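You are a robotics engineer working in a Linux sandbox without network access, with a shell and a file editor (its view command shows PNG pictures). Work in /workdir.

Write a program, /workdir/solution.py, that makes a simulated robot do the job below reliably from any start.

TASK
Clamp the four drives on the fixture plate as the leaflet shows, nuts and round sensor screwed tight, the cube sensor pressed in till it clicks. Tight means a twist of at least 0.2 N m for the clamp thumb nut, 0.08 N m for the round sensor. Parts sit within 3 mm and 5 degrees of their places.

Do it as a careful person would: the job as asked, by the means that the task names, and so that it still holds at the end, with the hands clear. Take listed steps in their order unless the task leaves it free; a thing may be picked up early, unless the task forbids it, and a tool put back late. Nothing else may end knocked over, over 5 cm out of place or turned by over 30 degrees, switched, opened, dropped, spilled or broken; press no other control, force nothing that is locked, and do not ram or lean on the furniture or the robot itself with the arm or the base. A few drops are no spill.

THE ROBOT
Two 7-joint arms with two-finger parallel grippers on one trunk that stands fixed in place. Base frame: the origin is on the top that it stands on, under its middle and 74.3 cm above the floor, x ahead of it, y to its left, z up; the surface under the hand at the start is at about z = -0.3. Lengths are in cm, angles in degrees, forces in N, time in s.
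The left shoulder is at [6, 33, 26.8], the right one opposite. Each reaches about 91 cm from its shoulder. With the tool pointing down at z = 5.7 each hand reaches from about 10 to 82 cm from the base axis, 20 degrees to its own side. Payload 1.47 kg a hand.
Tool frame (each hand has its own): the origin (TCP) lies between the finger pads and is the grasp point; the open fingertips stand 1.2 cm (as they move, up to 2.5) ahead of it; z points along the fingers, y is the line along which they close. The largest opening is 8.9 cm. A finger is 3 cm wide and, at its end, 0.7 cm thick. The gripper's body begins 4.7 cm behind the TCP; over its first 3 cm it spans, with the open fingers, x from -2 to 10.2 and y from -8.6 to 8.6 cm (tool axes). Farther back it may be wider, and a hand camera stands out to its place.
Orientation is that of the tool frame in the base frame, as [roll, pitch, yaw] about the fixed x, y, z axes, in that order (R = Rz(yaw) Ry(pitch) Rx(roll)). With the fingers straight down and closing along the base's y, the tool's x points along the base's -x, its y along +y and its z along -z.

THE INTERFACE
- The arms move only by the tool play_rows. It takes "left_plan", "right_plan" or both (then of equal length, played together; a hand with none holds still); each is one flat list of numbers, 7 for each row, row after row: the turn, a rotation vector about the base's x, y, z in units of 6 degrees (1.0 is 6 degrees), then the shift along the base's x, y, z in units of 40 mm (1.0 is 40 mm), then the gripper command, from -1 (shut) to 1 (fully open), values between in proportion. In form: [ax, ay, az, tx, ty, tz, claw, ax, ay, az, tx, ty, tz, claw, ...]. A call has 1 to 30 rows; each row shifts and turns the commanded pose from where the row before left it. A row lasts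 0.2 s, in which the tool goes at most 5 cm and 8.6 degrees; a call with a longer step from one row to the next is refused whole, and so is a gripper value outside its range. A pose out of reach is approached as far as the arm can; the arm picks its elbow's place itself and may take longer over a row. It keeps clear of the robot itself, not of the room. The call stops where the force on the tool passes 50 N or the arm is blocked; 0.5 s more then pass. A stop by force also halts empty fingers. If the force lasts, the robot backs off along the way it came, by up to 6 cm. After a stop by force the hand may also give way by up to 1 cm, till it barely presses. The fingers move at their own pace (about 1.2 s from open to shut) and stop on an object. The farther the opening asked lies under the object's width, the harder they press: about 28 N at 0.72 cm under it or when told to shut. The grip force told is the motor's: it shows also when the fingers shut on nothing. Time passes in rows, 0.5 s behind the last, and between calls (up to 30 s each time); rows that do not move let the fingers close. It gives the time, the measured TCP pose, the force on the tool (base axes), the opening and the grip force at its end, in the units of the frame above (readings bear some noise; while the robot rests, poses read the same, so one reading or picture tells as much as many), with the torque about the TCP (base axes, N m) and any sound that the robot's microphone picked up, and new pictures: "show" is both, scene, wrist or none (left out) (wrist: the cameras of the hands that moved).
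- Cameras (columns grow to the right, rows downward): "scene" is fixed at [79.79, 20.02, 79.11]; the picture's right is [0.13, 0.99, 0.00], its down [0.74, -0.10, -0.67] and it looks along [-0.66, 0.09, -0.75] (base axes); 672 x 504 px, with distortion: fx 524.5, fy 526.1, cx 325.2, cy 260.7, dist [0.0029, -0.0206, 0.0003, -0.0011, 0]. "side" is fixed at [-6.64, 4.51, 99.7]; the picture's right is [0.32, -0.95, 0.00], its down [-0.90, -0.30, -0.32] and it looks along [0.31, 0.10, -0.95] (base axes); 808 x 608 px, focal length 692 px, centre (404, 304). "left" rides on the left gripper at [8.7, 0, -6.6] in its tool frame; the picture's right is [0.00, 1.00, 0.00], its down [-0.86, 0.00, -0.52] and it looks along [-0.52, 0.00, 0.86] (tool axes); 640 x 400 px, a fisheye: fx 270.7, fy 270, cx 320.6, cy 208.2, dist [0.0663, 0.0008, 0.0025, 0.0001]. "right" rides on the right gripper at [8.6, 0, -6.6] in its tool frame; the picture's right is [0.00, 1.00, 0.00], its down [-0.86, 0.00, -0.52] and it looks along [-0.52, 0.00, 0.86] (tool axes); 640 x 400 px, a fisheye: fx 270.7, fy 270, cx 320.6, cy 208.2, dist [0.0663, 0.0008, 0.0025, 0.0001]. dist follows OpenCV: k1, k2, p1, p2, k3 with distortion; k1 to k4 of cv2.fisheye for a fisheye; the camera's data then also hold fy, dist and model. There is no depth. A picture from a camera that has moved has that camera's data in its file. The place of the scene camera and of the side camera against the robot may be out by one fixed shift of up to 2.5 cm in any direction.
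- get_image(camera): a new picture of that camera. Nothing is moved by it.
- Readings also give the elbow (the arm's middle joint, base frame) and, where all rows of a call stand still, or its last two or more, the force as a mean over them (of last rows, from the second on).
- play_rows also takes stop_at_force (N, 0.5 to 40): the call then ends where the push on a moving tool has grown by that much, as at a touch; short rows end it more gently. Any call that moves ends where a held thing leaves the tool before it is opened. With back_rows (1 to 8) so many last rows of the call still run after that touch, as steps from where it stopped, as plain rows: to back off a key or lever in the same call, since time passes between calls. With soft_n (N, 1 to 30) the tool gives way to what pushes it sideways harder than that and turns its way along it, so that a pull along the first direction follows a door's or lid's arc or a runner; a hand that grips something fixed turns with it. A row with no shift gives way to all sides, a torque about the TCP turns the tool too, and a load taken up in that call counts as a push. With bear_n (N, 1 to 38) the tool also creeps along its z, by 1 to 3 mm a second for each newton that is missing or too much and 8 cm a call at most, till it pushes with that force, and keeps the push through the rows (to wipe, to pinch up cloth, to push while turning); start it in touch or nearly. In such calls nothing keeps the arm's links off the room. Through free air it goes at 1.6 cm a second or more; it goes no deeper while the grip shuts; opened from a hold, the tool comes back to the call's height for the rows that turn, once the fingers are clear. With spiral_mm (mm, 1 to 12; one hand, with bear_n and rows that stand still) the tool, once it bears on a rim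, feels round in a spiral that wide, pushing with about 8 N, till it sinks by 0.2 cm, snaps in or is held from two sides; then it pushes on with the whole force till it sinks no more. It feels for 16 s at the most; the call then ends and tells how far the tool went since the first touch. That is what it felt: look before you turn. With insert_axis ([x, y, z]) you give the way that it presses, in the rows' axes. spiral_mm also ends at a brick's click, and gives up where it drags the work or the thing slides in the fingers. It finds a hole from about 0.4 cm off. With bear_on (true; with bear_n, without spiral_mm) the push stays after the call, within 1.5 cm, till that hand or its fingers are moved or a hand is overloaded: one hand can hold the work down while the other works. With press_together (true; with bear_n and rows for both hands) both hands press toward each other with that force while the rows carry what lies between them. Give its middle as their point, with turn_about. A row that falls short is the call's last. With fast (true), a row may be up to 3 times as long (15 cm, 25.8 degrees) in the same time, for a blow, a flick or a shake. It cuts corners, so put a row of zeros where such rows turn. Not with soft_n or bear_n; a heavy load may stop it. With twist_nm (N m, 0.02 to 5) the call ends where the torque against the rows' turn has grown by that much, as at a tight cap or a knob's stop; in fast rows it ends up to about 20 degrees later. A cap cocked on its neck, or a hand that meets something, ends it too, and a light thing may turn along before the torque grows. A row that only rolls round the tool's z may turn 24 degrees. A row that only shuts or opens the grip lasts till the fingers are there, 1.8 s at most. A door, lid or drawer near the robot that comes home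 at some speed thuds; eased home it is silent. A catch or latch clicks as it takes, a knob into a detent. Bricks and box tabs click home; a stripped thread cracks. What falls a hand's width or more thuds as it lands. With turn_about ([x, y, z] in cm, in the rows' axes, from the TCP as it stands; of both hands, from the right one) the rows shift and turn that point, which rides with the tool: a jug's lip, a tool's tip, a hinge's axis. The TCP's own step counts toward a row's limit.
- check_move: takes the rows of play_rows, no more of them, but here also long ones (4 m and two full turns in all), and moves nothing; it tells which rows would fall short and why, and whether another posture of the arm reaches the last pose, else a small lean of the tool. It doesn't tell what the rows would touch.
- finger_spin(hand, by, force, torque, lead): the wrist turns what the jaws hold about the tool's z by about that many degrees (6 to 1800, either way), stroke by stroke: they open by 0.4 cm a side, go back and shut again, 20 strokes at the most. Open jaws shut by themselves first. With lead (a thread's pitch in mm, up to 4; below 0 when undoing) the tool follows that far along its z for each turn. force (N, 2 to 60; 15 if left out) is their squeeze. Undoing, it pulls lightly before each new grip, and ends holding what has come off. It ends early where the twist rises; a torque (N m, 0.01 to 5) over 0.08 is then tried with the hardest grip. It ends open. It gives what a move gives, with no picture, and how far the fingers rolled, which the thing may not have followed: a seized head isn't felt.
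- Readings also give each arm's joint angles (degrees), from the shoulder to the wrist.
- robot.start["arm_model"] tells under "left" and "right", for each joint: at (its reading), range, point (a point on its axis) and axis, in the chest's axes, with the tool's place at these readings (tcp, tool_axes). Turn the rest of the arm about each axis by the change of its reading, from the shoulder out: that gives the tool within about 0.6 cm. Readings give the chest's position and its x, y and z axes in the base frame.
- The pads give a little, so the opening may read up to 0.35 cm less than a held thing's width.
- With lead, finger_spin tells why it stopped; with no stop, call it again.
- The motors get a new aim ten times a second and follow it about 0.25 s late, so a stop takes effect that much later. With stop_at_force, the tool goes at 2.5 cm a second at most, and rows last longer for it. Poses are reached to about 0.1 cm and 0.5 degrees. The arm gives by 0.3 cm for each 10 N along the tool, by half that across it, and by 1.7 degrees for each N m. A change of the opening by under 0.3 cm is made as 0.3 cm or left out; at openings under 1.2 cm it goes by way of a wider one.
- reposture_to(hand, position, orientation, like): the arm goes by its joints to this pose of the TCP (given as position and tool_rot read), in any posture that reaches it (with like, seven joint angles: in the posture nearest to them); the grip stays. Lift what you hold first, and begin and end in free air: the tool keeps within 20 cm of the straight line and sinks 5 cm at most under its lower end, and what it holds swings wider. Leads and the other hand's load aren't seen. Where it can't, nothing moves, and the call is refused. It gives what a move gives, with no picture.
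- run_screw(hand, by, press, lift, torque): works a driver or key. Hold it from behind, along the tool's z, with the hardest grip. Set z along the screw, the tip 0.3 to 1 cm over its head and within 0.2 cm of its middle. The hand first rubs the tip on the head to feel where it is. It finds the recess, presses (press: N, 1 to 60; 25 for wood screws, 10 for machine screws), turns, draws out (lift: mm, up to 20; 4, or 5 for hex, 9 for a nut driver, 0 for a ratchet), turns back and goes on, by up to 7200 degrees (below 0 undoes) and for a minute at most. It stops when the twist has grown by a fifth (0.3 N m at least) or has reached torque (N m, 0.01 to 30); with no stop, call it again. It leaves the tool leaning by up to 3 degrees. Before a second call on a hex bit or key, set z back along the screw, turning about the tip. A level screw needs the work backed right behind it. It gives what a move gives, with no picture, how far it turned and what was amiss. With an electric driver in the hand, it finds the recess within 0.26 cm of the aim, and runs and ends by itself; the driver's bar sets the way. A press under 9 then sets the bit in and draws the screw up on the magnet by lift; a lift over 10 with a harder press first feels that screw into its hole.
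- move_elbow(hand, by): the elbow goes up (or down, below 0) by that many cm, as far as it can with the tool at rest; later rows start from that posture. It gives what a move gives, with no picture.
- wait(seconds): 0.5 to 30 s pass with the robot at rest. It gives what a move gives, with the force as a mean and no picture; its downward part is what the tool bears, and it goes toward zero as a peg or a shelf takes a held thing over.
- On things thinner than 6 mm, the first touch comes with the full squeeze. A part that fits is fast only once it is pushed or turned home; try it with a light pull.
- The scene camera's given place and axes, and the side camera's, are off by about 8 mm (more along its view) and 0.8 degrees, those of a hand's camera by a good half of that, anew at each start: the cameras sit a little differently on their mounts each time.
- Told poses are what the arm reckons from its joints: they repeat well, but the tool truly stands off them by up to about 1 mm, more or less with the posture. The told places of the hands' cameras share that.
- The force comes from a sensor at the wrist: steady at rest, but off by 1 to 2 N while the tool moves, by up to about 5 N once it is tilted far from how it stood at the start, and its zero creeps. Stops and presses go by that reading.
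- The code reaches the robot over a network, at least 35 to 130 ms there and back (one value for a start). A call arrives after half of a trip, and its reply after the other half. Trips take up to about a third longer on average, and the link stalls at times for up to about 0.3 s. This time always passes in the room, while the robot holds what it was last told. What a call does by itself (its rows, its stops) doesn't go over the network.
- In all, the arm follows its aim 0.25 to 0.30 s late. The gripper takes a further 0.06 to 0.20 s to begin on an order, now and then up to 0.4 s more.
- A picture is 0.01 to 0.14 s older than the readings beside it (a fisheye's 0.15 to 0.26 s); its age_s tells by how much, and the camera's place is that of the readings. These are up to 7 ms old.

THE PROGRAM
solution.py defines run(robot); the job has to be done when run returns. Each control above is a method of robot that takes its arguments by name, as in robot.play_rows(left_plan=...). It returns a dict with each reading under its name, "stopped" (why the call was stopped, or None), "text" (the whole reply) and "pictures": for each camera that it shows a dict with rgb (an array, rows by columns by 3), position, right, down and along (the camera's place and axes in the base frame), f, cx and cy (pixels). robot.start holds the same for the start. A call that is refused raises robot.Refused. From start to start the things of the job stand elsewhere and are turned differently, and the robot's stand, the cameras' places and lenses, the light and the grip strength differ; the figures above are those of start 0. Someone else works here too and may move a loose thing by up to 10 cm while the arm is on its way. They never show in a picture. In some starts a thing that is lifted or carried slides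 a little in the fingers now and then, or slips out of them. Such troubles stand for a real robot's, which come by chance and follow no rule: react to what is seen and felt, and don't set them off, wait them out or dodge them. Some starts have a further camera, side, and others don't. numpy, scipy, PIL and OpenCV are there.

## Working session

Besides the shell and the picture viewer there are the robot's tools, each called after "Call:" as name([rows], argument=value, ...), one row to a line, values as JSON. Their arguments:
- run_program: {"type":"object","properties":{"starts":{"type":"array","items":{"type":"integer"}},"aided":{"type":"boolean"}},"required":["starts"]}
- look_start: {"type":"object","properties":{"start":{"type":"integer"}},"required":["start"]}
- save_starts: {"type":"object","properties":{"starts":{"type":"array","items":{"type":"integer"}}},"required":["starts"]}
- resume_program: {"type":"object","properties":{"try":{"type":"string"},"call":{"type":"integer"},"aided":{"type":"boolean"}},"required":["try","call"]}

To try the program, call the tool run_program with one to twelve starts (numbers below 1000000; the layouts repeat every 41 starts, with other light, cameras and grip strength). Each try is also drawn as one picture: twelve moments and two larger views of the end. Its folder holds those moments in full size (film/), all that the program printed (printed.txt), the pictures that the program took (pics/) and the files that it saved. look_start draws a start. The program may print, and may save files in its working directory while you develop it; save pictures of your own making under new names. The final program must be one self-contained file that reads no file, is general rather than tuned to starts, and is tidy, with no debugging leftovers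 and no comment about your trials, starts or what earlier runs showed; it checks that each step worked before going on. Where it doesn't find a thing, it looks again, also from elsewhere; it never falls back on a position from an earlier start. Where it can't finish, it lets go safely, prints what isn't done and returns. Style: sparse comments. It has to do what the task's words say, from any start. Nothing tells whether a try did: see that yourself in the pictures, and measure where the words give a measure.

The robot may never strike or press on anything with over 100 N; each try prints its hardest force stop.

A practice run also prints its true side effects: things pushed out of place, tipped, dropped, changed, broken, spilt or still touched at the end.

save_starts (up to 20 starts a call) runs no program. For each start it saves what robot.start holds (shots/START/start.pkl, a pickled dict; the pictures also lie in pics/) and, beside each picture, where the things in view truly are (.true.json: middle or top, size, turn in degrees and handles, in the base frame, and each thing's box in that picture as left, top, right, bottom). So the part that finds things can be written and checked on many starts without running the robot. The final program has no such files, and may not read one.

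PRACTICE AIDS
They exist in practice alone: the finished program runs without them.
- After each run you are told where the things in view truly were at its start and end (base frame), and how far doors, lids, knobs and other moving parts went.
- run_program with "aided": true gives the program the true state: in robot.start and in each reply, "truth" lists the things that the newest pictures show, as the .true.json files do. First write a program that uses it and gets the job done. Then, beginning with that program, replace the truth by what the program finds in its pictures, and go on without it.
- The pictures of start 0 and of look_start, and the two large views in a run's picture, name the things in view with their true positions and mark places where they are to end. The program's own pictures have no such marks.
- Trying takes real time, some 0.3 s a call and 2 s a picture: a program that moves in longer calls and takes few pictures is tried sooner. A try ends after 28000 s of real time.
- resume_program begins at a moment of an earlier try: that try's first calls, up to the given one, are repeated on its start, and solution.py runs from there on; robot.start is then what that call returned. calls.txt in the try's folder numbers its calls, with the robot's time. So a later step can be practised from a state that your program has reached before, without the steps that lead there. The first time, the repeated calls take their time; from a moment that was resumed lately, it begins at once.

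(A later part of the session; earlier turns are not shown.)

```bash
cd /workdir && cat src/k_grasps.py src/m_looking.py
```

```text
from h_finding import *  #dev


# ---------------------------------------------------------------- choosing grasps

CARRY_HEIGHT = 14.0
SIGHT_LINE = np.linspace((8, 0, -6), (2.5, 0, -0.3), 9)
# How far the hand rolls to either side while it screws a part on, and with how little it can make do.
SWEEPS = {"round": (45, 30, 20, 10), "nut": (30,)}


class Grasp:
    """A pose of the tool in a part's frame, given by where the fingertips end."""

    def __init__(self, tip, approach, closing, width, spare, cost):
        self.tool = pose(tip - approach * tip_reach(width), np.c_[np.cross(closing, approach), closing, approach])
        self.width, self.opening, self.cost = width, min(width + spare, FULL_OPENING), cost


# For upright parts: ways round, width, lowest height of the pads, spare opening, shifts along the pads, leans.
ANY_WAY = tuple(range(0, 360, 30))
HOLDS = {
    "comb": ((0, 180), 2.0, 1.1, (1.2, 0.7), (0, -2.6, 2.6), (0, -15, 15, -30, 30)),
    "bar": ((0, 180), 3.0, 0.25, (1.2, 0.7), (0, -2.5, 2.5), (0, -12, 12, -25, 25)),
    "sleeve": (ANY_WAY, 1.8, 4.6, (1.2,), (0,), (0, -20, 20)),
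    "nut": (ANY_WAY, 2.66, 0.5, (1.2, 0.7), (0,), (0,)),
    "round": (ANY_WAY, 1.6, 1.0, (1.2,), (0,), (0,)),
    "cube": ((0, 90, 180, 270), 1.6, 0.75, (1.2,), (0,), (0,)),
    **dict.fromkeys(DRIVES, ((90, 270), 0.7, 4.7, (0.65,), (0, -2, 2), (0, -15, 15, -30, 30))),
}


def upright_grasps(part):
    ways, width, floor, spares, offsets, leans = HOLDS[part.kind]
    for way, spare, offset, lean in itertools.product(ways, spares, offsets, np.radians(leans)):
        along, closing = turn(Z, way)[:3, :2].T
        yield Grasp(along * (offset + 0.7 * np.sin(lean)) + Z * (floor + 1.5 * abs(np.sin(lean))),
                    along * np.sin(lean) - Z * np.cos(lean), closing, width, spare,
                    1.2 * abs(offset) + 8 * abs(lean) + 3 * (spares[0] - spare))


def extent(shape, direction):
    reach = shape.corners @ direction
    return reach.min(), reach.max()


def turning_grasps(part, up, new_up):
    """Slanted grasps with which a part can be set down on another side."""
    (floor, top), (new_floor, new_top) = extent(part.shape, up), extent(part.shape, new_up)
    width = np.ptp(extent(part.shape, np.cross(up, new_up)))
    for side, slant, cost in ((1, 34, 0), (1, 27, 1.5), (-1, 56, 0.5), (-1, 63, 2)):
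        s, c = np.sin(np.radians(slant)), np.cos(np.radians(slant))
        tip = (up * max(floor + 0.25 + 1.5 * s, (floor + top) / 2 - c, top - 3.5)
               + new_up * max(new_floor + 0.2 + 1.5 * c, (new_floor + new_top) / 2 - 1.5 * s - c))
        yield Grasp(tip, -c * up - s * new_up, side * np.cross(new_up, up), width, 1.2, cost)


def shifting_grasps(part, up):
    """Grasps that need only be good enough to carry a part, as it lies, to a better spot."""
    shape = part.shape
    first = X if abs(up[2]) > 0.5 else Z
    floor, top = extent(shape, up)
    for way in ANY_WAY if shape.is_round and abs(up[2]) > 0.5 else (0, 90, 180, 270):
        along = apply(turn(up, way), first)
        closing = np.cross(up, along)
        sides, ends = extent(shape, closing), extent(shape, along)
        if np.ptp(sides) > 7.5:
            continue
        for depth, offset, lean in itertools.product((2.2, 0.9), (0, -1, 1), np.radians((0, -20, 20, -40, 40))):
            out = offset * np.clip(0.3 * np.ptp(ends), 1.0, 4.0)
            tip = (along * (np.mean(ends) + out + 0.7 * np.sin(lean)) + closing * np.mean(sides)
                   + up * (max(floor + 0.2, top - depth) + 1.5 * abs(np.sin(lean))))
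            yield Grasp(tip, along * np.sin(lean) - up * np.cos(lean), closing, np.ptp(sides), 0.9,
                        2 * abs(offset) + 8 * abs(lean) + 2 * (depth < 1) + 3 * abs(closing[2]))


def raised(T, world, part=None, held=None):
    """The pose straight above at which the fingers, and what they hold, pass over everything."""
    lowest = T[2, 3] - 2.5 if part is None else apply(T @ held, part.shape.corners)[:, 2].min()
    return shift(z=max(world.level + CARRY_HEIGHT - lowest, 0)) @ T


def crowding(world, T, grasp, without):
    """How tight the hand sits between other things; infinite where it does not fit."""
    cost = 0.0
    for P, least, ample, lowest in zip(hand_points((grasp.width, grasp.opening)), (0.12, 0.45), (0.6, 1.5), (0.0, 0.7)):
        P = apply(T, P)
        room = min(world.distance(P, without, 2.0).min(), world.robot_distance(P[::2]).min() - 0.2,
                   world.berth_distance(P).min())
        if room < least or P[:, 2].min() < world.level + lowest:
            return np.inf
        cost += 5 * max(0, 1 - room / ample) ** 2
    return cost + 2 * (world.part_distance(apply(T, SIGHT_LINE), without).min() < 0.6)


def swings(T, sweep):
    return [T @ turn(Z, a) for a in np.linspace(-sweep, sweep, 7)] if sweep else [T]


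def tightness(hand, part, grasp, T, sweep):
    return max(crowding(hand.world, swing, grasp, [part]) for swing in swings(T, sweep))


def arm_strain(hand, part, grasp, T, sweep):
    return hand.postures([raised(T, hand.world, part, inv(grasp.tool)), T] + swings(T, 1.3 * sweep)[::6])[1].min(initial=np.inf)


def seat_sweep(hands, part, seats):
    """The widest of a part's sweeps for which there is room at a seat; None if no hand gets there."""
    for sweep, grasp, seat in itertools.product(SWEEPS.get(part.kind, [0]), upright_grasps(part), seats):
        T = seat @ grasp.tool
        if np.isfinite(tightness(hands[0], part, grasp, T, sweep)):
            if any(np.isfinite(arm_strain(hand, part, grasp, T, sweep)) for hand in hands):
                return sweep
    return None


def choose(hands, part, grasps, goals, sweep=0, leads_on=None):
    """The best hand, grasp and goal for bringing a part to one of the goals (pose, cost), or None.

    Without `leads_on`, which has to approve of the goal, the first that works is taken.
    """
    world, options, known = hands[0].world, [], {}
    goals = [(goal, extra + gap(part.pose, goal)[1] / 150) for goal, extra in goals]
    for grasp in grasps:
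        cost = grasp.cost + crowding(world, part.pose @ grasp.tool, grasp, [part])
        if np.isfinite(cost):
            options += [(cost + extra + i, hand, grasp, goal) for goal, extra in goals for i, hand in enumerate(hands)]

    def once(measure, hand, grasp, T, roll):
        key = (measure, hand, grasp.opening, roll, *T.round(2).ravel())
        if key not in known:
            known[key] = measure(hand, part, grasp, T, roll)
        return known[key]

    best, least, verdicts = None, np.inf, {}
    for cost, hand, grasp, goal in sorted(options, key=lambda option: option[0]):
        for measure, user, where, roll in ((arm_strain, hand, part.pose, 0), (tightness, hands[0], goal, sweep),
                                           (arm_strain, hand, goal, sweep)):
            if cost < least - 1:
                cost += once(measure, user, grasp, where @ grasp.tool, roll)
        if cost < least - 1:
            if not leads_on:
                return hand, grasp, goal
            if id(goal) not in verdicts:
                verdicts[id(goal)] = leads_on(goal)
            if verdicts[id(goal)]:
                best, least = (hand, grasp, goal), cost
    return best


def next_sides(shape, up):
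    """The sides to turn up next, on the shortest way to upright."""
    def can_turn(a, b):
        return abs(a @ b) < 0.5 and np.ptp(extent(shape, np.cross(a, b))) < 7.5

    return [Z] if can_turn(up, Z) else [side for side in SIDES if can_turn(up, side) and can_turn(side, Z)]


def bench_goals(world, part, up):
    """Poses on free spots of the bench with the given side up, and their costs."""
    P = on_grid(world.level + 0.3)[::3, ::3].reshape(-1, 3)
    room = np.min([on_map(world.bare, P) - 1, world.part_distance(P, [part], 8.0), world.robot_distance(P) - 5, P[:, 0] - 10], 0)
    cost = 0.7 * (8 - room) + norm(P - part.last_seen) / 15
    spots, goals = [], []
    for i in np.argsort(np.where(room > 2.5, cost, np.inf))[:np.sum(room > 2.5)]:
        if len(spots) < 8 and all(norm(P[i] - P[j]) > 5 for j in spots):
            spots.append(i)
    for i, yaw in itertools.product(spots, ANY_WAY):
        T = flat(*P[i, :2], world.level, yaw) @ resting(part.shape, up)
        body = apply(T, part.shape.skin[::5])
        if min(world.distance(body, [part]).min(), on_map(world.bare, body).min()) > 1.2:
            goals.append((T, cost[i]))
    return goals


def plan(hands, part, seats, sweep, look_ahead=True):
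    """The next move toward a seat: into it, onto another side, or else to a spot with more room."""
    world, up = hands[0].world, side_up(part.pose)

    def leads_on(goal):
        if any(goal is seat for seat in seats):
            return True
        here, part.pose = part.pose, goal
        found = plan(hands, part, seats, sweep, False)
        part.pose = here
        return found

    def moves():
        if up is Z:
            yield upright_grasps(part), [(seat, 0) for seat in seats], sweep
        else:
            for side in next_sides(part.shape, up):
                yield turning_grasps(part, up, side), bench_goals(world, part, side), 0
        if look_ahead:
            yield shifting_grasps(part, up), bench_goals(world, part, up), 0

    return next(filter(None, (choose(hands, part, *move, look_ahead and leads_on) for move in moves())), None)
from k_grasps import *  #dev


# ---------------------------------------------------------------- the leaflet's steps

FASTENED = ("round", "nut", "cube")


class Step:
    """A part, its seat on another part, the ways round that it fits, and how far over the seat it meets its guide."""

    def __init__(self, part, base, seat, ways, entry):
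        self.part, self.base, self.entry = part, base, entry
        self.seats = [seat @ turn(Z, way) for way in ways]
        self.fastened = part.kind not in FASTENED
        self.done, self.hunches, self.sweep = False, [], 0

    def misfit(self):
        """How far the part is beside its seat, over it, and turned from it."""
        places = [inv(self.base.pose @ seat) @ self.part.pose for seat in self.seats]
        angle = tilt_of(places[0]) if self.part.shape.is_round else min(gap(np.eye(4), T)[1] for T in places)
        return norm(places[0][:2, 3]), places[0][2, 3], angle

    def sits(self, height=0.28):
        aside, over, angle = self.misfit()
        return aside < 0.3 and -0.4 < over < height and angle < 5


def leaflet_steps(plate):
    bar, bar_seat = Part("bar", "clamp bar"), SLEEVE_SEAT + SLEEVE_LENGTH
    pairs = (("first", -1), ("second", 1))
    return [
        Step(Part("round", "round sensor"), plate, shift(*BOSS, BOSS_TOP), range(0, 360, 10), BOSS_STUD_TOP - BOSS_TOP),
        *(Step(Part("comb", f"{nth} comb"), plate, flat(0, side * POCKET_Y, PLATE_TOP, 90 + 90 * side), [0], RIM_TOP - PLATE_TOP)
          for nth, side in pairs),
        *(Step(Part(colour, f"{colour} drive"), plate, shift(x, 0, PLATE_TOP + SLOT_FLOOR), [0], 3 - SLOT_FLOOR)
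          for colour, x in zip(DRIVES, SLOTS)),
        *(Step(Part("sleeve", f"{nth} sleeve"), plate, shift(side * STUD_X, 0, SLEEVE_SEAT), ANY_WAY, STUD_TOP - SLEEVE_SEAT)
          for nth, side in pairs),
        Step(bar, plate, shift(z=bar_seat), (0, 180), STUD_TOP - bar_seat),
        *(Step(Part("nut", f"{nth} thumb nut"), plate, shift(side * STUD_X, 0, bar_seat + BAR_THICKNESS), ANY_WAY,
               STUD_TOP - bar_seat - BAR_THICKNESS) for nth, side in pairs),
        Step(Part("cube", "cube sensor"), bar, shift(z=BAR_THICKNESS), (0, 90, 180, 270), CLIP_TOP - BAR_THICKNESS),
    ]


# ---------------------------------------------------------------- keeping track of the parts

# Where each camera goes for the first look round: x, y, z, heading, lean.
SURVEY = {
    "right": [(26, -12, 36, 10, 12), (26, -4, 36, -70, 14), (45, -8, 36, 180, 5), (34, 12, 34, 120, 8), (22, 2, 34, 60, 14)],
    "left": [(28, 60, 38, 10, 12), (33, 44, 38, -85, 14), (46, 40, 38, 180, 5), (44, 16, 36, 160, 5), (32, 16, 36, 80, 14),
             (24, 8, 36, -10, 12)],
}


def camera_pose(x, y, z, heading, lean):
    return flat(x, y, z, heading) @ DOWN @ turn(Y, lean) @ shift(-8.6, 0, 6.5)


class Scout:
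    """Finds the parts, and finds them again when they are not where they were."""

    def __init__(self, world, hands, plate, steps):
        self.world, self.hands, self.plate, self.steps = world, hands, plate, steps

    def tour(self):
        views = []
        for name, stations in SURVEY.items():
            hand = next(hand for hand in self.hands if hand.name == name)
            for station in stations:
                with contextlib.suppress(NoWay):
                    hand.travel([camera_pose(*station)])
                    views.append(self.open_look(hand))
        return views

    @staticmethod
    def open_look(hand):
        if not hand.load and hand.asked < FULL_OPENING:
            hand.grip(FULL_OPENING)
        return hand.look()

    def circle(self, point, count=4):
        """Views of a place from several sides."""
        def stations(hand):
            found = []
            for heading in range(-180, 180, 45):
                out = turn(Z, heading)[:2, 0]
                poses = (camera_pose(*(point[:2] - radius * out), self.world.level + 27, heading, 6) for radius in (15, 10, 4))
                poses = (raised(T, self.world, hand.load, hand.held) for T in poses)
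                found += itertools.islice((T for T in poses if hand.postures([T])[1].min(initial=np.inf) < 8), 1)
            return hand, found

        loaded = [hand for hand in self.hands if hand.load]
        hand, poses = max(map(stations, loaded or self.hands), key=lambda option: min(len(option[1]), 6))
        poses = [poses[i] for i in sorted({i * len(poses) // count for i in range(count * bool(poses))})]
        views = []
        while poses:
            nearest = int(np.argmin([np.abs(hand.postures([T])[0][0] - hand.joints).max() for T in poses]))
            with contextlib.suppress(NoWay):
                hand.travel([poses.pop(nearest)])
                views.append(self.open_look(hand))
        return views

    def survey(self):
        world, views = self.world, self.tour()
        calibrate(views)
        outline_bench(Census(views, world))
        end = GRID[world.bench, 1].max()
        if end > 55:
            views += self.circle(np.array([28, end - 13]))
        census = Census(views, world)
        outline_bench(census)
        if not census.find(self.plate, [Z], [0.0]):
            self.locate(self.plate)
        census = Census(views, world)
        for kind, stock in STOCK.items():
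            full, holder = Part(f"full {kind}", kind), Part(kind, kind)
            world.parts.append(holder)
            if census.find(full, [Z], [0.0]):
                holder.lay(full.pose)
                for item, place in stock:
                    next(p for p in world.parts if p.kind == item and p.pose is None).lay(full.pose @ place)
        for part in sorted(world.parts, key=lambda p: -p.shape.half.max()):
            if part.pose is None and not census.find(part, LOOKS[part.kind][2][:1], [0.0, BOARD_TOP]):
                census.find(part, LOOKS[part.kind][2], FLOORS)
        map_bench(census)

    def fit(self, part, views, T, aside, up=0.0):
        size, up = part.shape.half.max(), max(up, 0.005 if is_level(T) else 0.08)
        tilt = min(4.0, 30 * up / size)
        others = self.world.around(part) + [view.load for view in views[-1:] if view.load]
        spread = leeway(aside, up, tilt, min(8.0, 50 * aside / size))
        return Fit(best_views(views, part.shape, T, others, 4), part.shape, T, spread, others)

    def follow(self, part, views, aside, up=0.0):
        """Refines a resting part's pose; tells whether the views show it there."""
        fit = self.fit(part, views, part.pose, aside, up)
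        if fit.evidence < 6 or not confirms(part, fit):
            return False
        self.move(part, fit.pose)
        return True

    def move(self, part, T):
        """Notes a new pose; what is built on the plate goes along with it."""
        T = self.world.settled(part.shape, T)
        if part is self.plate:
            for step in self.steps:
                if step.done:
                    step.part.lay(T @ inv(part.pose) @ step.part.pose)
        part.lay(T)

    def review(self, sought, views, near, hunches):
        """Checks the loose parts round a place, and searches the views for those that are gone."""
        world, built, gone = self.world, [step.part for step in self.steps if step.done], {}
        for part in world.parts:
            if part is sought or part not in built and part.pose is not None and (near is None or norm((part.centre - near)[:2]) < 16):
                poses = [T for T in [part.pose] + (hunches if part is sought else []) if T is not None]
                best = max((self.fit(part, views, T, 0.25, 0.3 * (part is sought)) for T in poses),
                           key=lambda fit: likeness(part, fit), default=None)
                if best and best.evidence > 15 and confirms(part, best):
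                    self.move(part, best.pose)
                elif part is sought or best.evidence > 40:
                    gone[part], part.pose = part.pose, None
        census = Census(views, world)
        for part, old in sorted(gone.items(), key=lambda item: -item[0].shape.half.max()):
            found = census.find(part, LOOKS[part.kind][2], FLOORS, None if near is None else part.last_seen)
            if part is self.plate and old is not None:
                new, part.pose = part.pose, old
                self.move(part, new if found else old)
            gone[part] = found
        if gone.get(sought, True) and sought is not self.plate:
            sought.lay(settle_double(views, sought, sought.pose, world.around(sought)).pose)
        return gone.get(sought, True)

    def locate(self, part, hunches=()):
        """Looks for a part round where it was last seen, then all over the bench."""
        near = part.last_seen
        if near is not None:
            views = self.circle(near)
            if len(views) > 1 and self.review(part, views, near, list(hunches)):
                return
        if any(hand.load for hand in self.hands) or not self.review(part, self.tour(), None, list(hunches)):
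            raise Trouble(f"the {part.name} is not to be seen")

    def sight_load(self, hand, view):
        """Refines how the held part sits between the pads, where its weight can make it slide."""
        shape, T, axes = hand.load.shape, view.tool @ hand.held, view.tool[:3, :3]
        close = Fit([view], shape, T, leeway((0.06, 0.03), 0.01, (0.1, 0.4), 0.2, axes))
        spread = leeway((0.06, 0.01), 0.06, (0.1, 1.5), 0.1, axes)
        wide = Fit([view], shape, pose(0.2 * axes @ hand.sag) @ close.pose, np.c_[spread, np.r_[0.3 * axes @ hand.sag, 0, 0, 0]])
        slid = wide.edges > close.edges + 0.03 and wide.total > close.total
        best = wide if slid else close
        if best.edges < 0.4:
            best = Fit([view], shape, T, leeway((0.35, 0.02), 0.35, (0.2, 7), 0.2, axes))
        if best.edges > 0.4:
            hand.held = inv(view.tool) @ best.pose
        self.note = close, wide, slid  #dev
```

```bash
cd /workdir && cat src/n_job.py dev_log.py
```

```text
from m_looking import *  #dev


# ---------------------------------------------------------------- doing the job

# Sideways offsets, along and across the pads, at which a part is offered to its seat.
PROBES = [(0, 0), (0, 0), (0.12, 0), (-0.12, 0), (0, 0.1), (0, -0.1), (0.25, 0), (-0.25, 0),
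          (0.15, 0.18), (-0.15, -0.18), (0.15, -0.18), (-0.15, 0.18), (0.4, 0), (-0.4, 0)]
# Torque, lead in mm, most turns.
THREADS = {"round": (0.12, 0.6, 7), "nut": (0.3, 1.1, 11)}
MOST_PUSH = 44.0


class Job:
    def __init__(self, robot):
        self.world, readings = World(), dict(robot.start)
        self.hands = left, right = [Hand(robot, name, readings, self.world) for name in HANDS]
        left.other, right.other = right, left
        self.plate = Part("plate", "fixture plate")
        self.steps = leaflet_steps(self.plate)
        self.world.parts += [self.plate] + [step.part for step in self.steps]
        self.scout = Scout(self.world, self.hands, self.plate, self.steps)

    def above(self, hand, T):
        return raised(T, self.world, hand.load, hand.held)

    def withdraw(self, hand):
        """Rises from the work; an empty hand first slackens its fingers."""
        high = self.above(hand, hand.aim)
        if gap(high, hand.aim)[0] > 0.1:
            if not hand.load and hand.asked < hand.opening - 0.2:
                hand.grip(hand.opening + 0.7)
            hand.line(high, 8)

    def reach(self, hand, part, grasp):
        """Follows a part by sight till the fingers hold it."""
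        def hover():
            return raised(part.pose @ grasp.tool, self.world, part, inv(grasp.tool))

        hand.travel([hover(), part.pose @ grasp.tool])
        hand.grip(grasp.opening)
        views = [hand.look()]
        if not self.scout.follow(part, views, 0.25):
            raise Trouble(f"the {part.name} is no longer where it was")
        out = part.pose[:3, :3] @ side_up(part.pose)
        near = pose(4 * out) @ part.pose @ grasp.tool
        if not hand.feel(near):
            raise Trouble(f"something is in the way of the {part.name}")
        views.append(hand.look())
        before = part.centre
        if not self.scout.follow(part, views[1:], 0.25) or norm(part.centre - before) > 0.3:
            raise Trouble(f"the {part.name} is no longer where it was")
        self.scout.follow(part, views, 0.08)
        T = part.pose @ grasp.tool
        if not hand.feel(T) and gap(hand.pose, T)[0] > 0.3:
            raise Trouble(f"the fingers do not get round the {part.name}")
        miss = untwist(inv(hand.pose) @ T) * [1, 0, 1, 0, 1, 0]
        hand.grip(0)
        if abs(hand.opening - grasp.width) > 0.35:
            raise Trouble(f"the fingers did not close on the {part.name}")
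        hand.load, hand.held, hand.load_width = part, twist(miss) @ inv(grasp.tool), hand.opening
        origin, part.pose, hand.sag = part.pose, None, -hand.pose[2, :3]
        return origin

    def lift(self, hand):
        if not hand.feel(shift(z=2.5) @ hand.aim, 38):
            raise Trouble(f"the {hand.load.name} is stuck")
        self.withdraw(hand)

    def bring(self, hand, place, base, entry, sweep=0):
        """Carries the load to just over a place, given on a base part or else in the room; gives the tool's pose for it."""
        part = hand.load

        def target():
            return (base.pose @ place if base else place) @ inv(hand.held)

        def carry():
            hand.travel([self.above(hand, target()), target()] + swings(target(), 1.3 * sweep)[::6])
            return hand.look()

        views = [carry()]
        if base and not self.scout.follow(self.plate, views, 0.2):
            self.scout.locate(self.plate)
            views = [carry()]
        self.scout.sight_load(hand, views[0])
        if not hand.feel(shift(z=entry + 0.8) @ target()):
            raise Trouble(f"something is in the way of the {part.name}")
        views.append(hand.look())
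        self.scout.sight_load(hand, views[1])
        if base and not self.scout.follow(base, views, 0.12):
            raise Trouble(f"the {base.name} is no longer where it was")
        return target()

    def offer(self, hand, T, entry):
        """Lowers the load till it touches, and tries again a little aside while it only meets the rim."""
        threaded, bias = entry and hand.load.kind in THREADS, np.zeros(3)
        for number, probe in enumerate(PROBES):
            offset = apply(turn(Z, yaw_of(T)), (*probe, 0))
            aimed = pose(offset + bias) @ T
            hand.feel(shift(z=max(hand.aim[2, 3] - T[2, 3], 0)) @ aimed, 8)
            hand.feel(shift(z=-0.5) @ aimed, 4 + (number > 1) * 4, 2.5 if entry > 5 else 1.5)
            miss = (hand.pose - T)[:3, 3] - offset
            if not threaded and miss[2] < (0.3 if 0 < entry < 1 else 0.6):
                return
            if threaded:
                hand.line(shift(z=-0.15) @ hand.aim)
            bias -= np.clip(miss, -0.1, 0.1) * [1, 1, 0]
            # A thread that has taken holds the part down.
            if not hand.feel(shift(z=0.6) @ hand.aim, 4 if threaded else 10, 1.5) and threaded and miss[2] < entry + 0.3:
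                return
            if hand.load.kind == "round" and number > 1 and miss[2] < entry + 0.1: hand.feel(shift(z=-0.5) @ aimed, 4, 1.5); return  #dev
        raise Trouble(f"the {hand.load.name} does not go into its seat")

    def let_go(self, hand, opening, T=None):
        """Opens, draws back, and tells whether the part is seen to stay in the pose expected."""
        part, hand.load = hand.load, None
        part.lay(hand.pose @ hand.held if T is None else T)
        return self.leave(hand, part, opening)

    def leave(self, hand, part, opening):
        hand.grip(opening)
        hand.feel(shift(z=4) @ hand.aim, 8)
        stays = self.scout.follow(part, [hand.look()], 0.08, 0.2)
        self.withdraw(hand)
        return stays

    def set_down(self, hand, grasp, place):
        part = hand.load
        entry = 2.0 if part.kind in HOLDER_FLOORS and side_up(place) is Z else 0.0
        self.offer(hand, self.bring(hand, place, None, entry), entry)
        if not self.let_go(hand, grasp.opening):
            raise Trouble(f"the {part.name} did not stay as it was set down")

    def screw(self, hand, part, sweep):
        """Turns a part till it is tight; the round sensor in single strokes, which keep the hand off the stud."""
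        torque, lead, turns = THREADS[part.kind]
        middle, rolled = hand.aim, 0.0
        while rolled < 360 * turns:
            stroke = 1080
            if part.kind == "round":
                stroke = 2 * sweep if rolled else sweep
                if rolled:
                    hand.line(pose(hand.aim[:3, 3], (middle @ turn(Z, -sweep))[:3, :3]))
            reply = hand.call("finger_spin", hand=hand.name, by=stroke, torque=torque, lead=lead)
            hand.aim, hand.asked = hand.pose, hand.opening
            if reply["stopped"]:
                return "torque asked" in reply["stopped"]
            rolled += max(float(reply.get("fingers rolled", stroke)), 30)
        return False

    def press(self, hand):
        """Pushes ever harder till a click is heard, steering out the side force so that the push stays straight."""
        start, zero = hand.aim, hand.rest()
        for push in np.r_[np.arange(5, MOST_PUSH, 3), [MOST_PUSH] * 3]:
            if clicked(hand) or hand.pose[2, 3] < start[2, 3] - 0.35:
                break
            if not hand.line(pose((hand.rest() - zero - push * Z) * [0.022, 0.022, 0.035]) @ hand.aim):
                break
        hand.line(pose(hand.pose[:3, 3], start[:3, :3]), 3)
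        return clicked(hand)

    def seat(self, hand, grasp, step, T):
        part, hand.heard = step.part, ""
        self.offer(hand, T, step.entry)
        hand.load = None
        part.lay(T @ hand.held)
        if part.kind in THREADS:
            step.fastened = self.screw(hand, part, step.sweep)
        elif part.kind == "cube":
            step.fastened = self.press(hand) or self.press_from_above(hand, grasp, part)
        if not (self.leave(hand, part, max(grasp.opening, hand.asked)) and step.sits()):
            raise Trouble(f"the {part.name} is not seen in its seat")
        if not step.fastened:
            raise Trouble(f"the {part.name} is not fast yet")

    def press_from_above(self, hand, grasp, cube):
        """Presses with the fingertips on the cube's top, to either side of its pin."""
        hand.grip(grasp.opening)
        hand.feel(shift(z=2) @ hand.aim)
        hand.grip(0.9)
        return not hand.feel(shift(z=-2) @ hand.aim, 4, 1.0) and self.press(hand)

    def advance(self, step):
        """Makes the next move that brings a part toward its seat."""
        part, seats = step.part, [step.base.pose @ seat for seat in step.seats]
        started = part.kind in FASTENED and step.sits(step.entry)
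        step.sweep = seat_sweep(self.hands, part, [part.pose] if started else seats)
        if step.sweep is None:
            raise Trouble(f"no hand can get at the seat of the {part.name}")
        move = plan(self.hands, part, [part.pose] if started else seats, step.sweep, not started)
        if not move:
            raise Trouble(f"no hand can get at the {part.name}")
        hand, grasp, goal = move
        self.hands.sort(key=lambda other: other is not hand)
        seat, at = next((own for own, T in zip(step.seats, seats) if T is goal), None), part.pose
        step.hunches = [at]
        try:
            step.hunches = [self.reach(hand, part, grasp)]
            if started:
                return self.seat(hand, grasp, step, shift(z=seats[0][2, 3] - at[2, 3]) @ hand.aim)
            self.lift(hand)
            at = goal
            if seat is None:
                return self.set_down(hand, grasp, goal)
            self.seat(hand, grasp, step, self.bring(hand, seat, step.base, step.entry, step.sweep))
        except Trouble:
            hand.shunned.append(at @ grasp.tool)
            self.put_back(hand, grasp, step.hunches[0])
            raise

    def put_back(self, hand, grasp, origin):
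        """Frees a hand of its load: where that came from, on a free spot, or at last straight below."""
        if hand.load:
            spots = sorted(bench_goals(self.world, hand.load, side_up(origin)), key=lambda goal: goal[1] + gap(goal[0], origin)[1] / 30)
            places = (T for T, _ in spots if np.isfinite(crowding(self.world, T @ inv(hand.held), grasp, [])))
            for place in [origin, *itertools.islice(places, 4)]:
                if hand.load:
                    with contextlib.suppress(Trouble):
                        self.withdraw(hand)
                        self.set_down(hand, grasp, place)
        self.drop_gently(hand)

    def drop_gently(self, hand):
        if hand.load:
            hand.feel(shift(z=self.world.level - hand.aim[2, 3]) @ hand.aim)
            self.let_go(hand, hand.opening + 0.7)

    def do(self, step):
        part, troubles, unsure = step.part, 0, False
        for hand in self.hands:
            hand.shunned = []
        for _ in range(14):
            try:
                if unsure or part.pose is None:
                    seat = step.base.pose @ step.seats[0]
                    self.scout.locate(part, step.hunches + [seat, shift(z=min(step.entry, 1.0)) @ seat])
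                    unsure = False
                if step.fastened and step.sits():
                    step.done = True
                    part.lay(min((step.base.pose @ seat for seat in step.seats), key=lambda T: gap(T, part.pose)[1]))
                    return
                self.advance(step)
            except Trouble as trouble:
                print(f"Trying again: {trouble}.")
                troubles, unsure = troubles + 1, True
                self.withdraw(self.hands[0])
                if troubles > 6:
                    raise
        raise Trouble(f"the {part.name} does not get to its seat")

    def clear_away(self):
        for hand in self.hands:
            for action in (self.drop_gently, self.withdraw, Hand.park):
                with contextlib.suppress(Trouble):
                    action(hand)


def clicked(hand):
    return "snap" in hand.heard or "click" in hand.heard


def run(robot):
    job = Job(robot)
    try:
        job.scout.survey()
        for step in job.steps:
            job.do(step)
    except (Trouble, robot.Refused) as trouble:
        print(f"Stopping: {trouble}.")
    finally:
        job.clear_away()
    left = [step.part.name for step in job.steps if not step.done]
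    print("Not done: " + ", ".join(left) + "." if left else "The fixture is built.")
import time as _time, pickle as _pickle, traceback as _tb
_call = Hand.call
DEV={'n':0,'data':[],'log':open('log.txt','w'),'t0':_time.time(),'truth':[]}
np.set_printoptions(linewidth=200,suppress=True,precision=2)
def log(*a):
    print(*a,file=DEV['log'],flush=True)
def _logged(self, control, **a):
    try: r=_call(self, control, **a)
    except self.robot.Refused as e:
        log('   REFUSED',control,e,np.round(a.get('like',0)),np.round(a.get('position',0),1)); raise
    DEV['n']+=1
    if control not in('get_image',):
        L=self.readings;h=self.name
        known=('time_s','chest','left_','right_')
        extra=[l for l in r['text'].split('\n') if not l.startswith(known) and 'joints allow' not in l]
        o={k:v for k,v in a.items() if not k.endswith('plan') and k not in('position','orientation','like','hand','seconds')}
        n=len(a.get(h+'_plan',[]))//7
        if control!='wait' or extra or DEV.get('all'):
            log(f"   #{DEV['n']} {L['time_s']} {h[0]} {control[:6]}{n or ''} {o or ''} p{L[h+'_position']} r{L[h+'_tool_rot']} F{L[h+'_wrist_force']} T{L[h+'_wrist_torque']} w{L[h+'_gripper_width']}/{L[h+'_gripper_force']}".replace(', ',',').replace("'",''),
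              ('q'+str(np.round(L[h+'_joint angles']).astype(int).tolist()).replace(' ','')+' d%.0f'%np.abs(self.joints-a.get('like',self.joints)).max()) if control in('reposture_to','finger_spin') else '',' | '.join(extra))
    else:
        c=a['camera'];DEV['truth']=r.get('truth') or []
        DEV['data'].append(dict(n=DEV['n'],tag=DEV.get('tag'),hand=self.name,camera=c,pic={k:v for k,v in r['pictures'][c].items() if k!='rgb'},tool=self.pose,opening=self.opening,
             q={k.name:k.joints for k in (self,self.other)},truth=r.get('truth'),load=self.load and self.load.name,held=self.held,mount=self.mount,gains=self.gains,level=self.world.level,
             parts={p.name:(p.kind,None if p.pose is None else p.pose.copy()) for p in self.world.parts}))
    return r
Hand.call=_logged
def dump():
    _pickle.dump(DEV['data'],open('views.pkl','wb'))
    if 'job' in DEV:
        J=DEV['job'];W=J.world
        _pickle.dump(DEV.get('states',[]),open('states.pkl','wb'))
def snapshot(tag):
    J=DEV['job'];W=J.world
    DEV.setdefault('states',[]).append(dict(n=DEV['n'],tag=tag,level=W.level,maps=(W.leaflets,W.bench,W.clutter,W.bare),parts=[(p.kind,p.name,p.pose,p.last_seen) for p in W.parts],
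        hands=[(h.name,h.mount,h.gains,h.aim,h.asked) for h in J.hands],steps=[(s.done,s.fastened) for s in J.steps]))
def off(part,T):
    c=[t for t in DEV['truth'] if TRUE_KINDS.get(t['name'])==part.kind]
    if T is None or not c: return '-'
    m=apply(T,part.shape.centre);t=min(c,key=lambda t:norm(m-t['centre']))
    return 'off%s yaw%.1f tilt%.1f/%s'%(m-t['centre']+(part.kind=='board')*.8*Z,wrap(yaw_of(T)-t['yaw'],180),tilt_of(T),t['tilt'])
def patch(owner,name,after,before=None):
    f=owner[name] if isinstance(owner,dict) else getattr(owner,name)
    def g(*a,**k):
        t=_time.process_time()
        if before: before(*a,**k)
        r=f(*a,**k);DEV['dt']=_time.process_time()-t
        try: after(r,*a,**k)
        except Exception: log(_tb.format_exc())
        return r
    owner.__setitem__(name,g) if isinstance(owner,dict) else setattr(owner,name,g)
def _surveyed(r,self):
    DEV['truth']=[t for d in DEV['data'] for t in d['truth'] or []]
    log('SURVEY level %.2f cpu %.0f'%(self.world.level,DEV['dt']))
    for p in self.world.parts: log('  s',p.name,None if p.pose is None else p.centre,off(p,p.pose))
patch(Scout,'survey',_surveyed)
patch(Scout,'fit',lambda f,self,part,views,T,aside,up=.08:log('  fit v%d'%(len(DEV['data'])-1),part.name,len(views),aside,'e%.2f p%.2f s%.2f n%.0f'%(f.edges,f.paint,f.score,f.evidence),'moved',apply(f.pose,part.shape.centre)-apply(T,part.shape.centre),off(part,f.pose)))
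def _sl(r,self,hand,view):
    c,w,slid=self.note;T=view.tool@hand.held
    log('  load v%d'%(len(DEV['data'])-1),'close e%.2f n%.0f wide e%.2f'%(c.edges,c.evidence,w.edges),'SLID' if slid else '','by',apply(hand.held,hand.load.shape.centre)-apply(DEV['held'],hand.load.shape.centre),'%.1f'%gap(hand.held,DEV['held'])[1],off(hand.load,T))
patch(Scout,'sight_load',_sl,lambda self,hand,view:DEV.update(held=hand.held))
patch(Scout,'locate',lambda r,self,part,*a:log('LOCATED',part.name,part.centre,off(part,part.pose)),lambda self,part,*a:log('LOCATE',part.name))
patch(Census,'find',lambda r,self,part,*a:log('  find',part.name,r,self.note[:2],self.note[2] and 's%.2f'%self.note[2].score,'%.0fs'%DEV['dt']))
def _plan(r,hands,part,seats,sweep,ahead=True):
    if ahead: log('PLAN',part.name,'sweep',sweep,r and (r[0].name,'cost %.1f'%r[1].cost,'open %.2f'%r[1].opening,'seat' if any(r[2] is s for s in seats) else 'bench',r[2][:3,3]),'%.0fs'%DEV['dt'])
patch(globals(),'plan',_plan)
def _do(self,step):
    DEV['tag']=step.part.name;log('STEP',step.part.name,'call',DEV['n'],'t',self.hands[0].readings['time_s']);snapshot(step.part.name);dump()
patch(Job,'do',lambda r,self,step:log('DONE',step.part.name,DEV.get('misfit')),_do)
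patch(Step,'sits',lambda r,self,*a:DEV.update(misfit=np.array(self.misfit())))
patch(Job,'offer',lambda r,self,hand,T,entry:log('  offered',(hand.pose-T)[:3,3]),lambda self,hand,T,entry:log('  offer',T[:3,3]))
patch(Job,'__init__',lambda r,self,robot:DEV.update(job=self))
patch(Trouble,'__init__',lambda r,self,*a:log('TROUBLE',*a))
_run=run
def run(robot):
    try: _run(robot)
    except BaseException: log(_tb.format_exc());raise
    finally: log('END t',DEV['job'].hands[0].readings['time_s'],'real %.0f'%(_time.time()-DEV['t0']));dump()
```

Call:
resume_program(try="016_start1", call=364, aided=true)

```text
start 1: the program ran to its end; ended at 1085 s after 335 calls; force stops 0; side effects: none; picture: runs/020_start1/film.png
truly, at the start (base frame, cm): fixture plate middle [22.4, 10.1, 5.2], turned -28.0 degrees; comb block middle [49.6, 24.7, 1.1], turned -80.0 degrees; comb block middle [47.0, -5.6, 1.1], turned 75.0 degrees; red test drive middle [30.0, 25.9, 3.7], turned -99.0 degrees; yellow test drive middle [30.8, 31.0, 3.7], turned -99.0 degrees; blue test drive middle [29.6, 23.3, 3.7], turned -99.0 degrees; green test drive middle [30.4, 28.5, 3.7], turned -99.0 degrees; spacer sleeve middle [37.9, -5.5, 3.9], turned -95.0 degrees; spacer sleeve middle [37.4, -11.1, 3.9], turned -95.0 degrees; clamp bar middle [41.9, 7.8, 0.4], turned -95.0 degrees; clamp thumb nut middle [35.9, -15.9, 0.6], turned -107.0 degrees; clamp thumb nut middle [15.5, -16.3, 0.6], turned 89.0 degrees; round sensor middle [36.3, 10.2, 0.4], turned 171.0 degrees; cube sensor middle [42.6, -16.2, 0.4], turned -84.0 degrees; drive fixture leaflet middle [61.5, 0.3, 12.9], turned -95.0 degrees; peg board middle [31.5, -7.7, 0.7], turned -95.0 degrees
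truly, at the end (base frame, cm): fixture plate middle [22.3, 10.4, 5.2], turned -29.0 degrees; comb block middle [20.0, 6.1, 2.4], turned -29.0 degrees; comb block middle [24.7, 14.7, 2.4], turned 151.0 degrees; red test drive middle [18.9, 12.3, 5.2], turned -29.0 degrees; yellow test drive middle [21.2, 11.1, 5.2], turned -29.0 degrees; blue test drive middle [23.5, 9.9, 5.2], turned -29.0 degrees; green test drive middle [25.7, 8.5, 5.2], turned -29.0 degrees; spacer sleeve middle [16.0, 13.9, 5.1], turned -84.0 degrees; spacer sleeve middle [28.6, 7.0, 5.1], turned -82.0 degrees; clamp bar middle [22.3, 10.4, 9.5], turned -28.0 degrees; clamp thumb nut middle [16.0, 13.8, 10.9], turned -115.0 degrees; clamp thumb nut middle [15.5, -16.3, 0.6], turned 89.0 degrees; round sensor middle [26.3, 2.3, 3.6], turned -99.0 degrees; cube sensor middle [42.6, -16.2, 0.4], turned -84.0 degrees
Trying again: the first thumb nut is not seen in its seat.
Trying again: the left arm finds no way to [ 15. -16.  17.].
Trying again: the left arm finds no way to [ 15. -16.  17.].
Trying again: the left arm finds no way to [ 15. -16.  17.].
Trying again: the left arm finds no way to [ 15. -16.  17.].
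Trying again: the left arm finds no way to [ 15. -16.  17.].
Trying again: the left arm finds no way to [ 15. -16.  17.].
Trying again: the left arm finds no way to [ 15. -16.  17.].
Stopping: the left arm finds no way to [ 15. -16.  17.].
Not done: second thumb nut, cube sensor.
```

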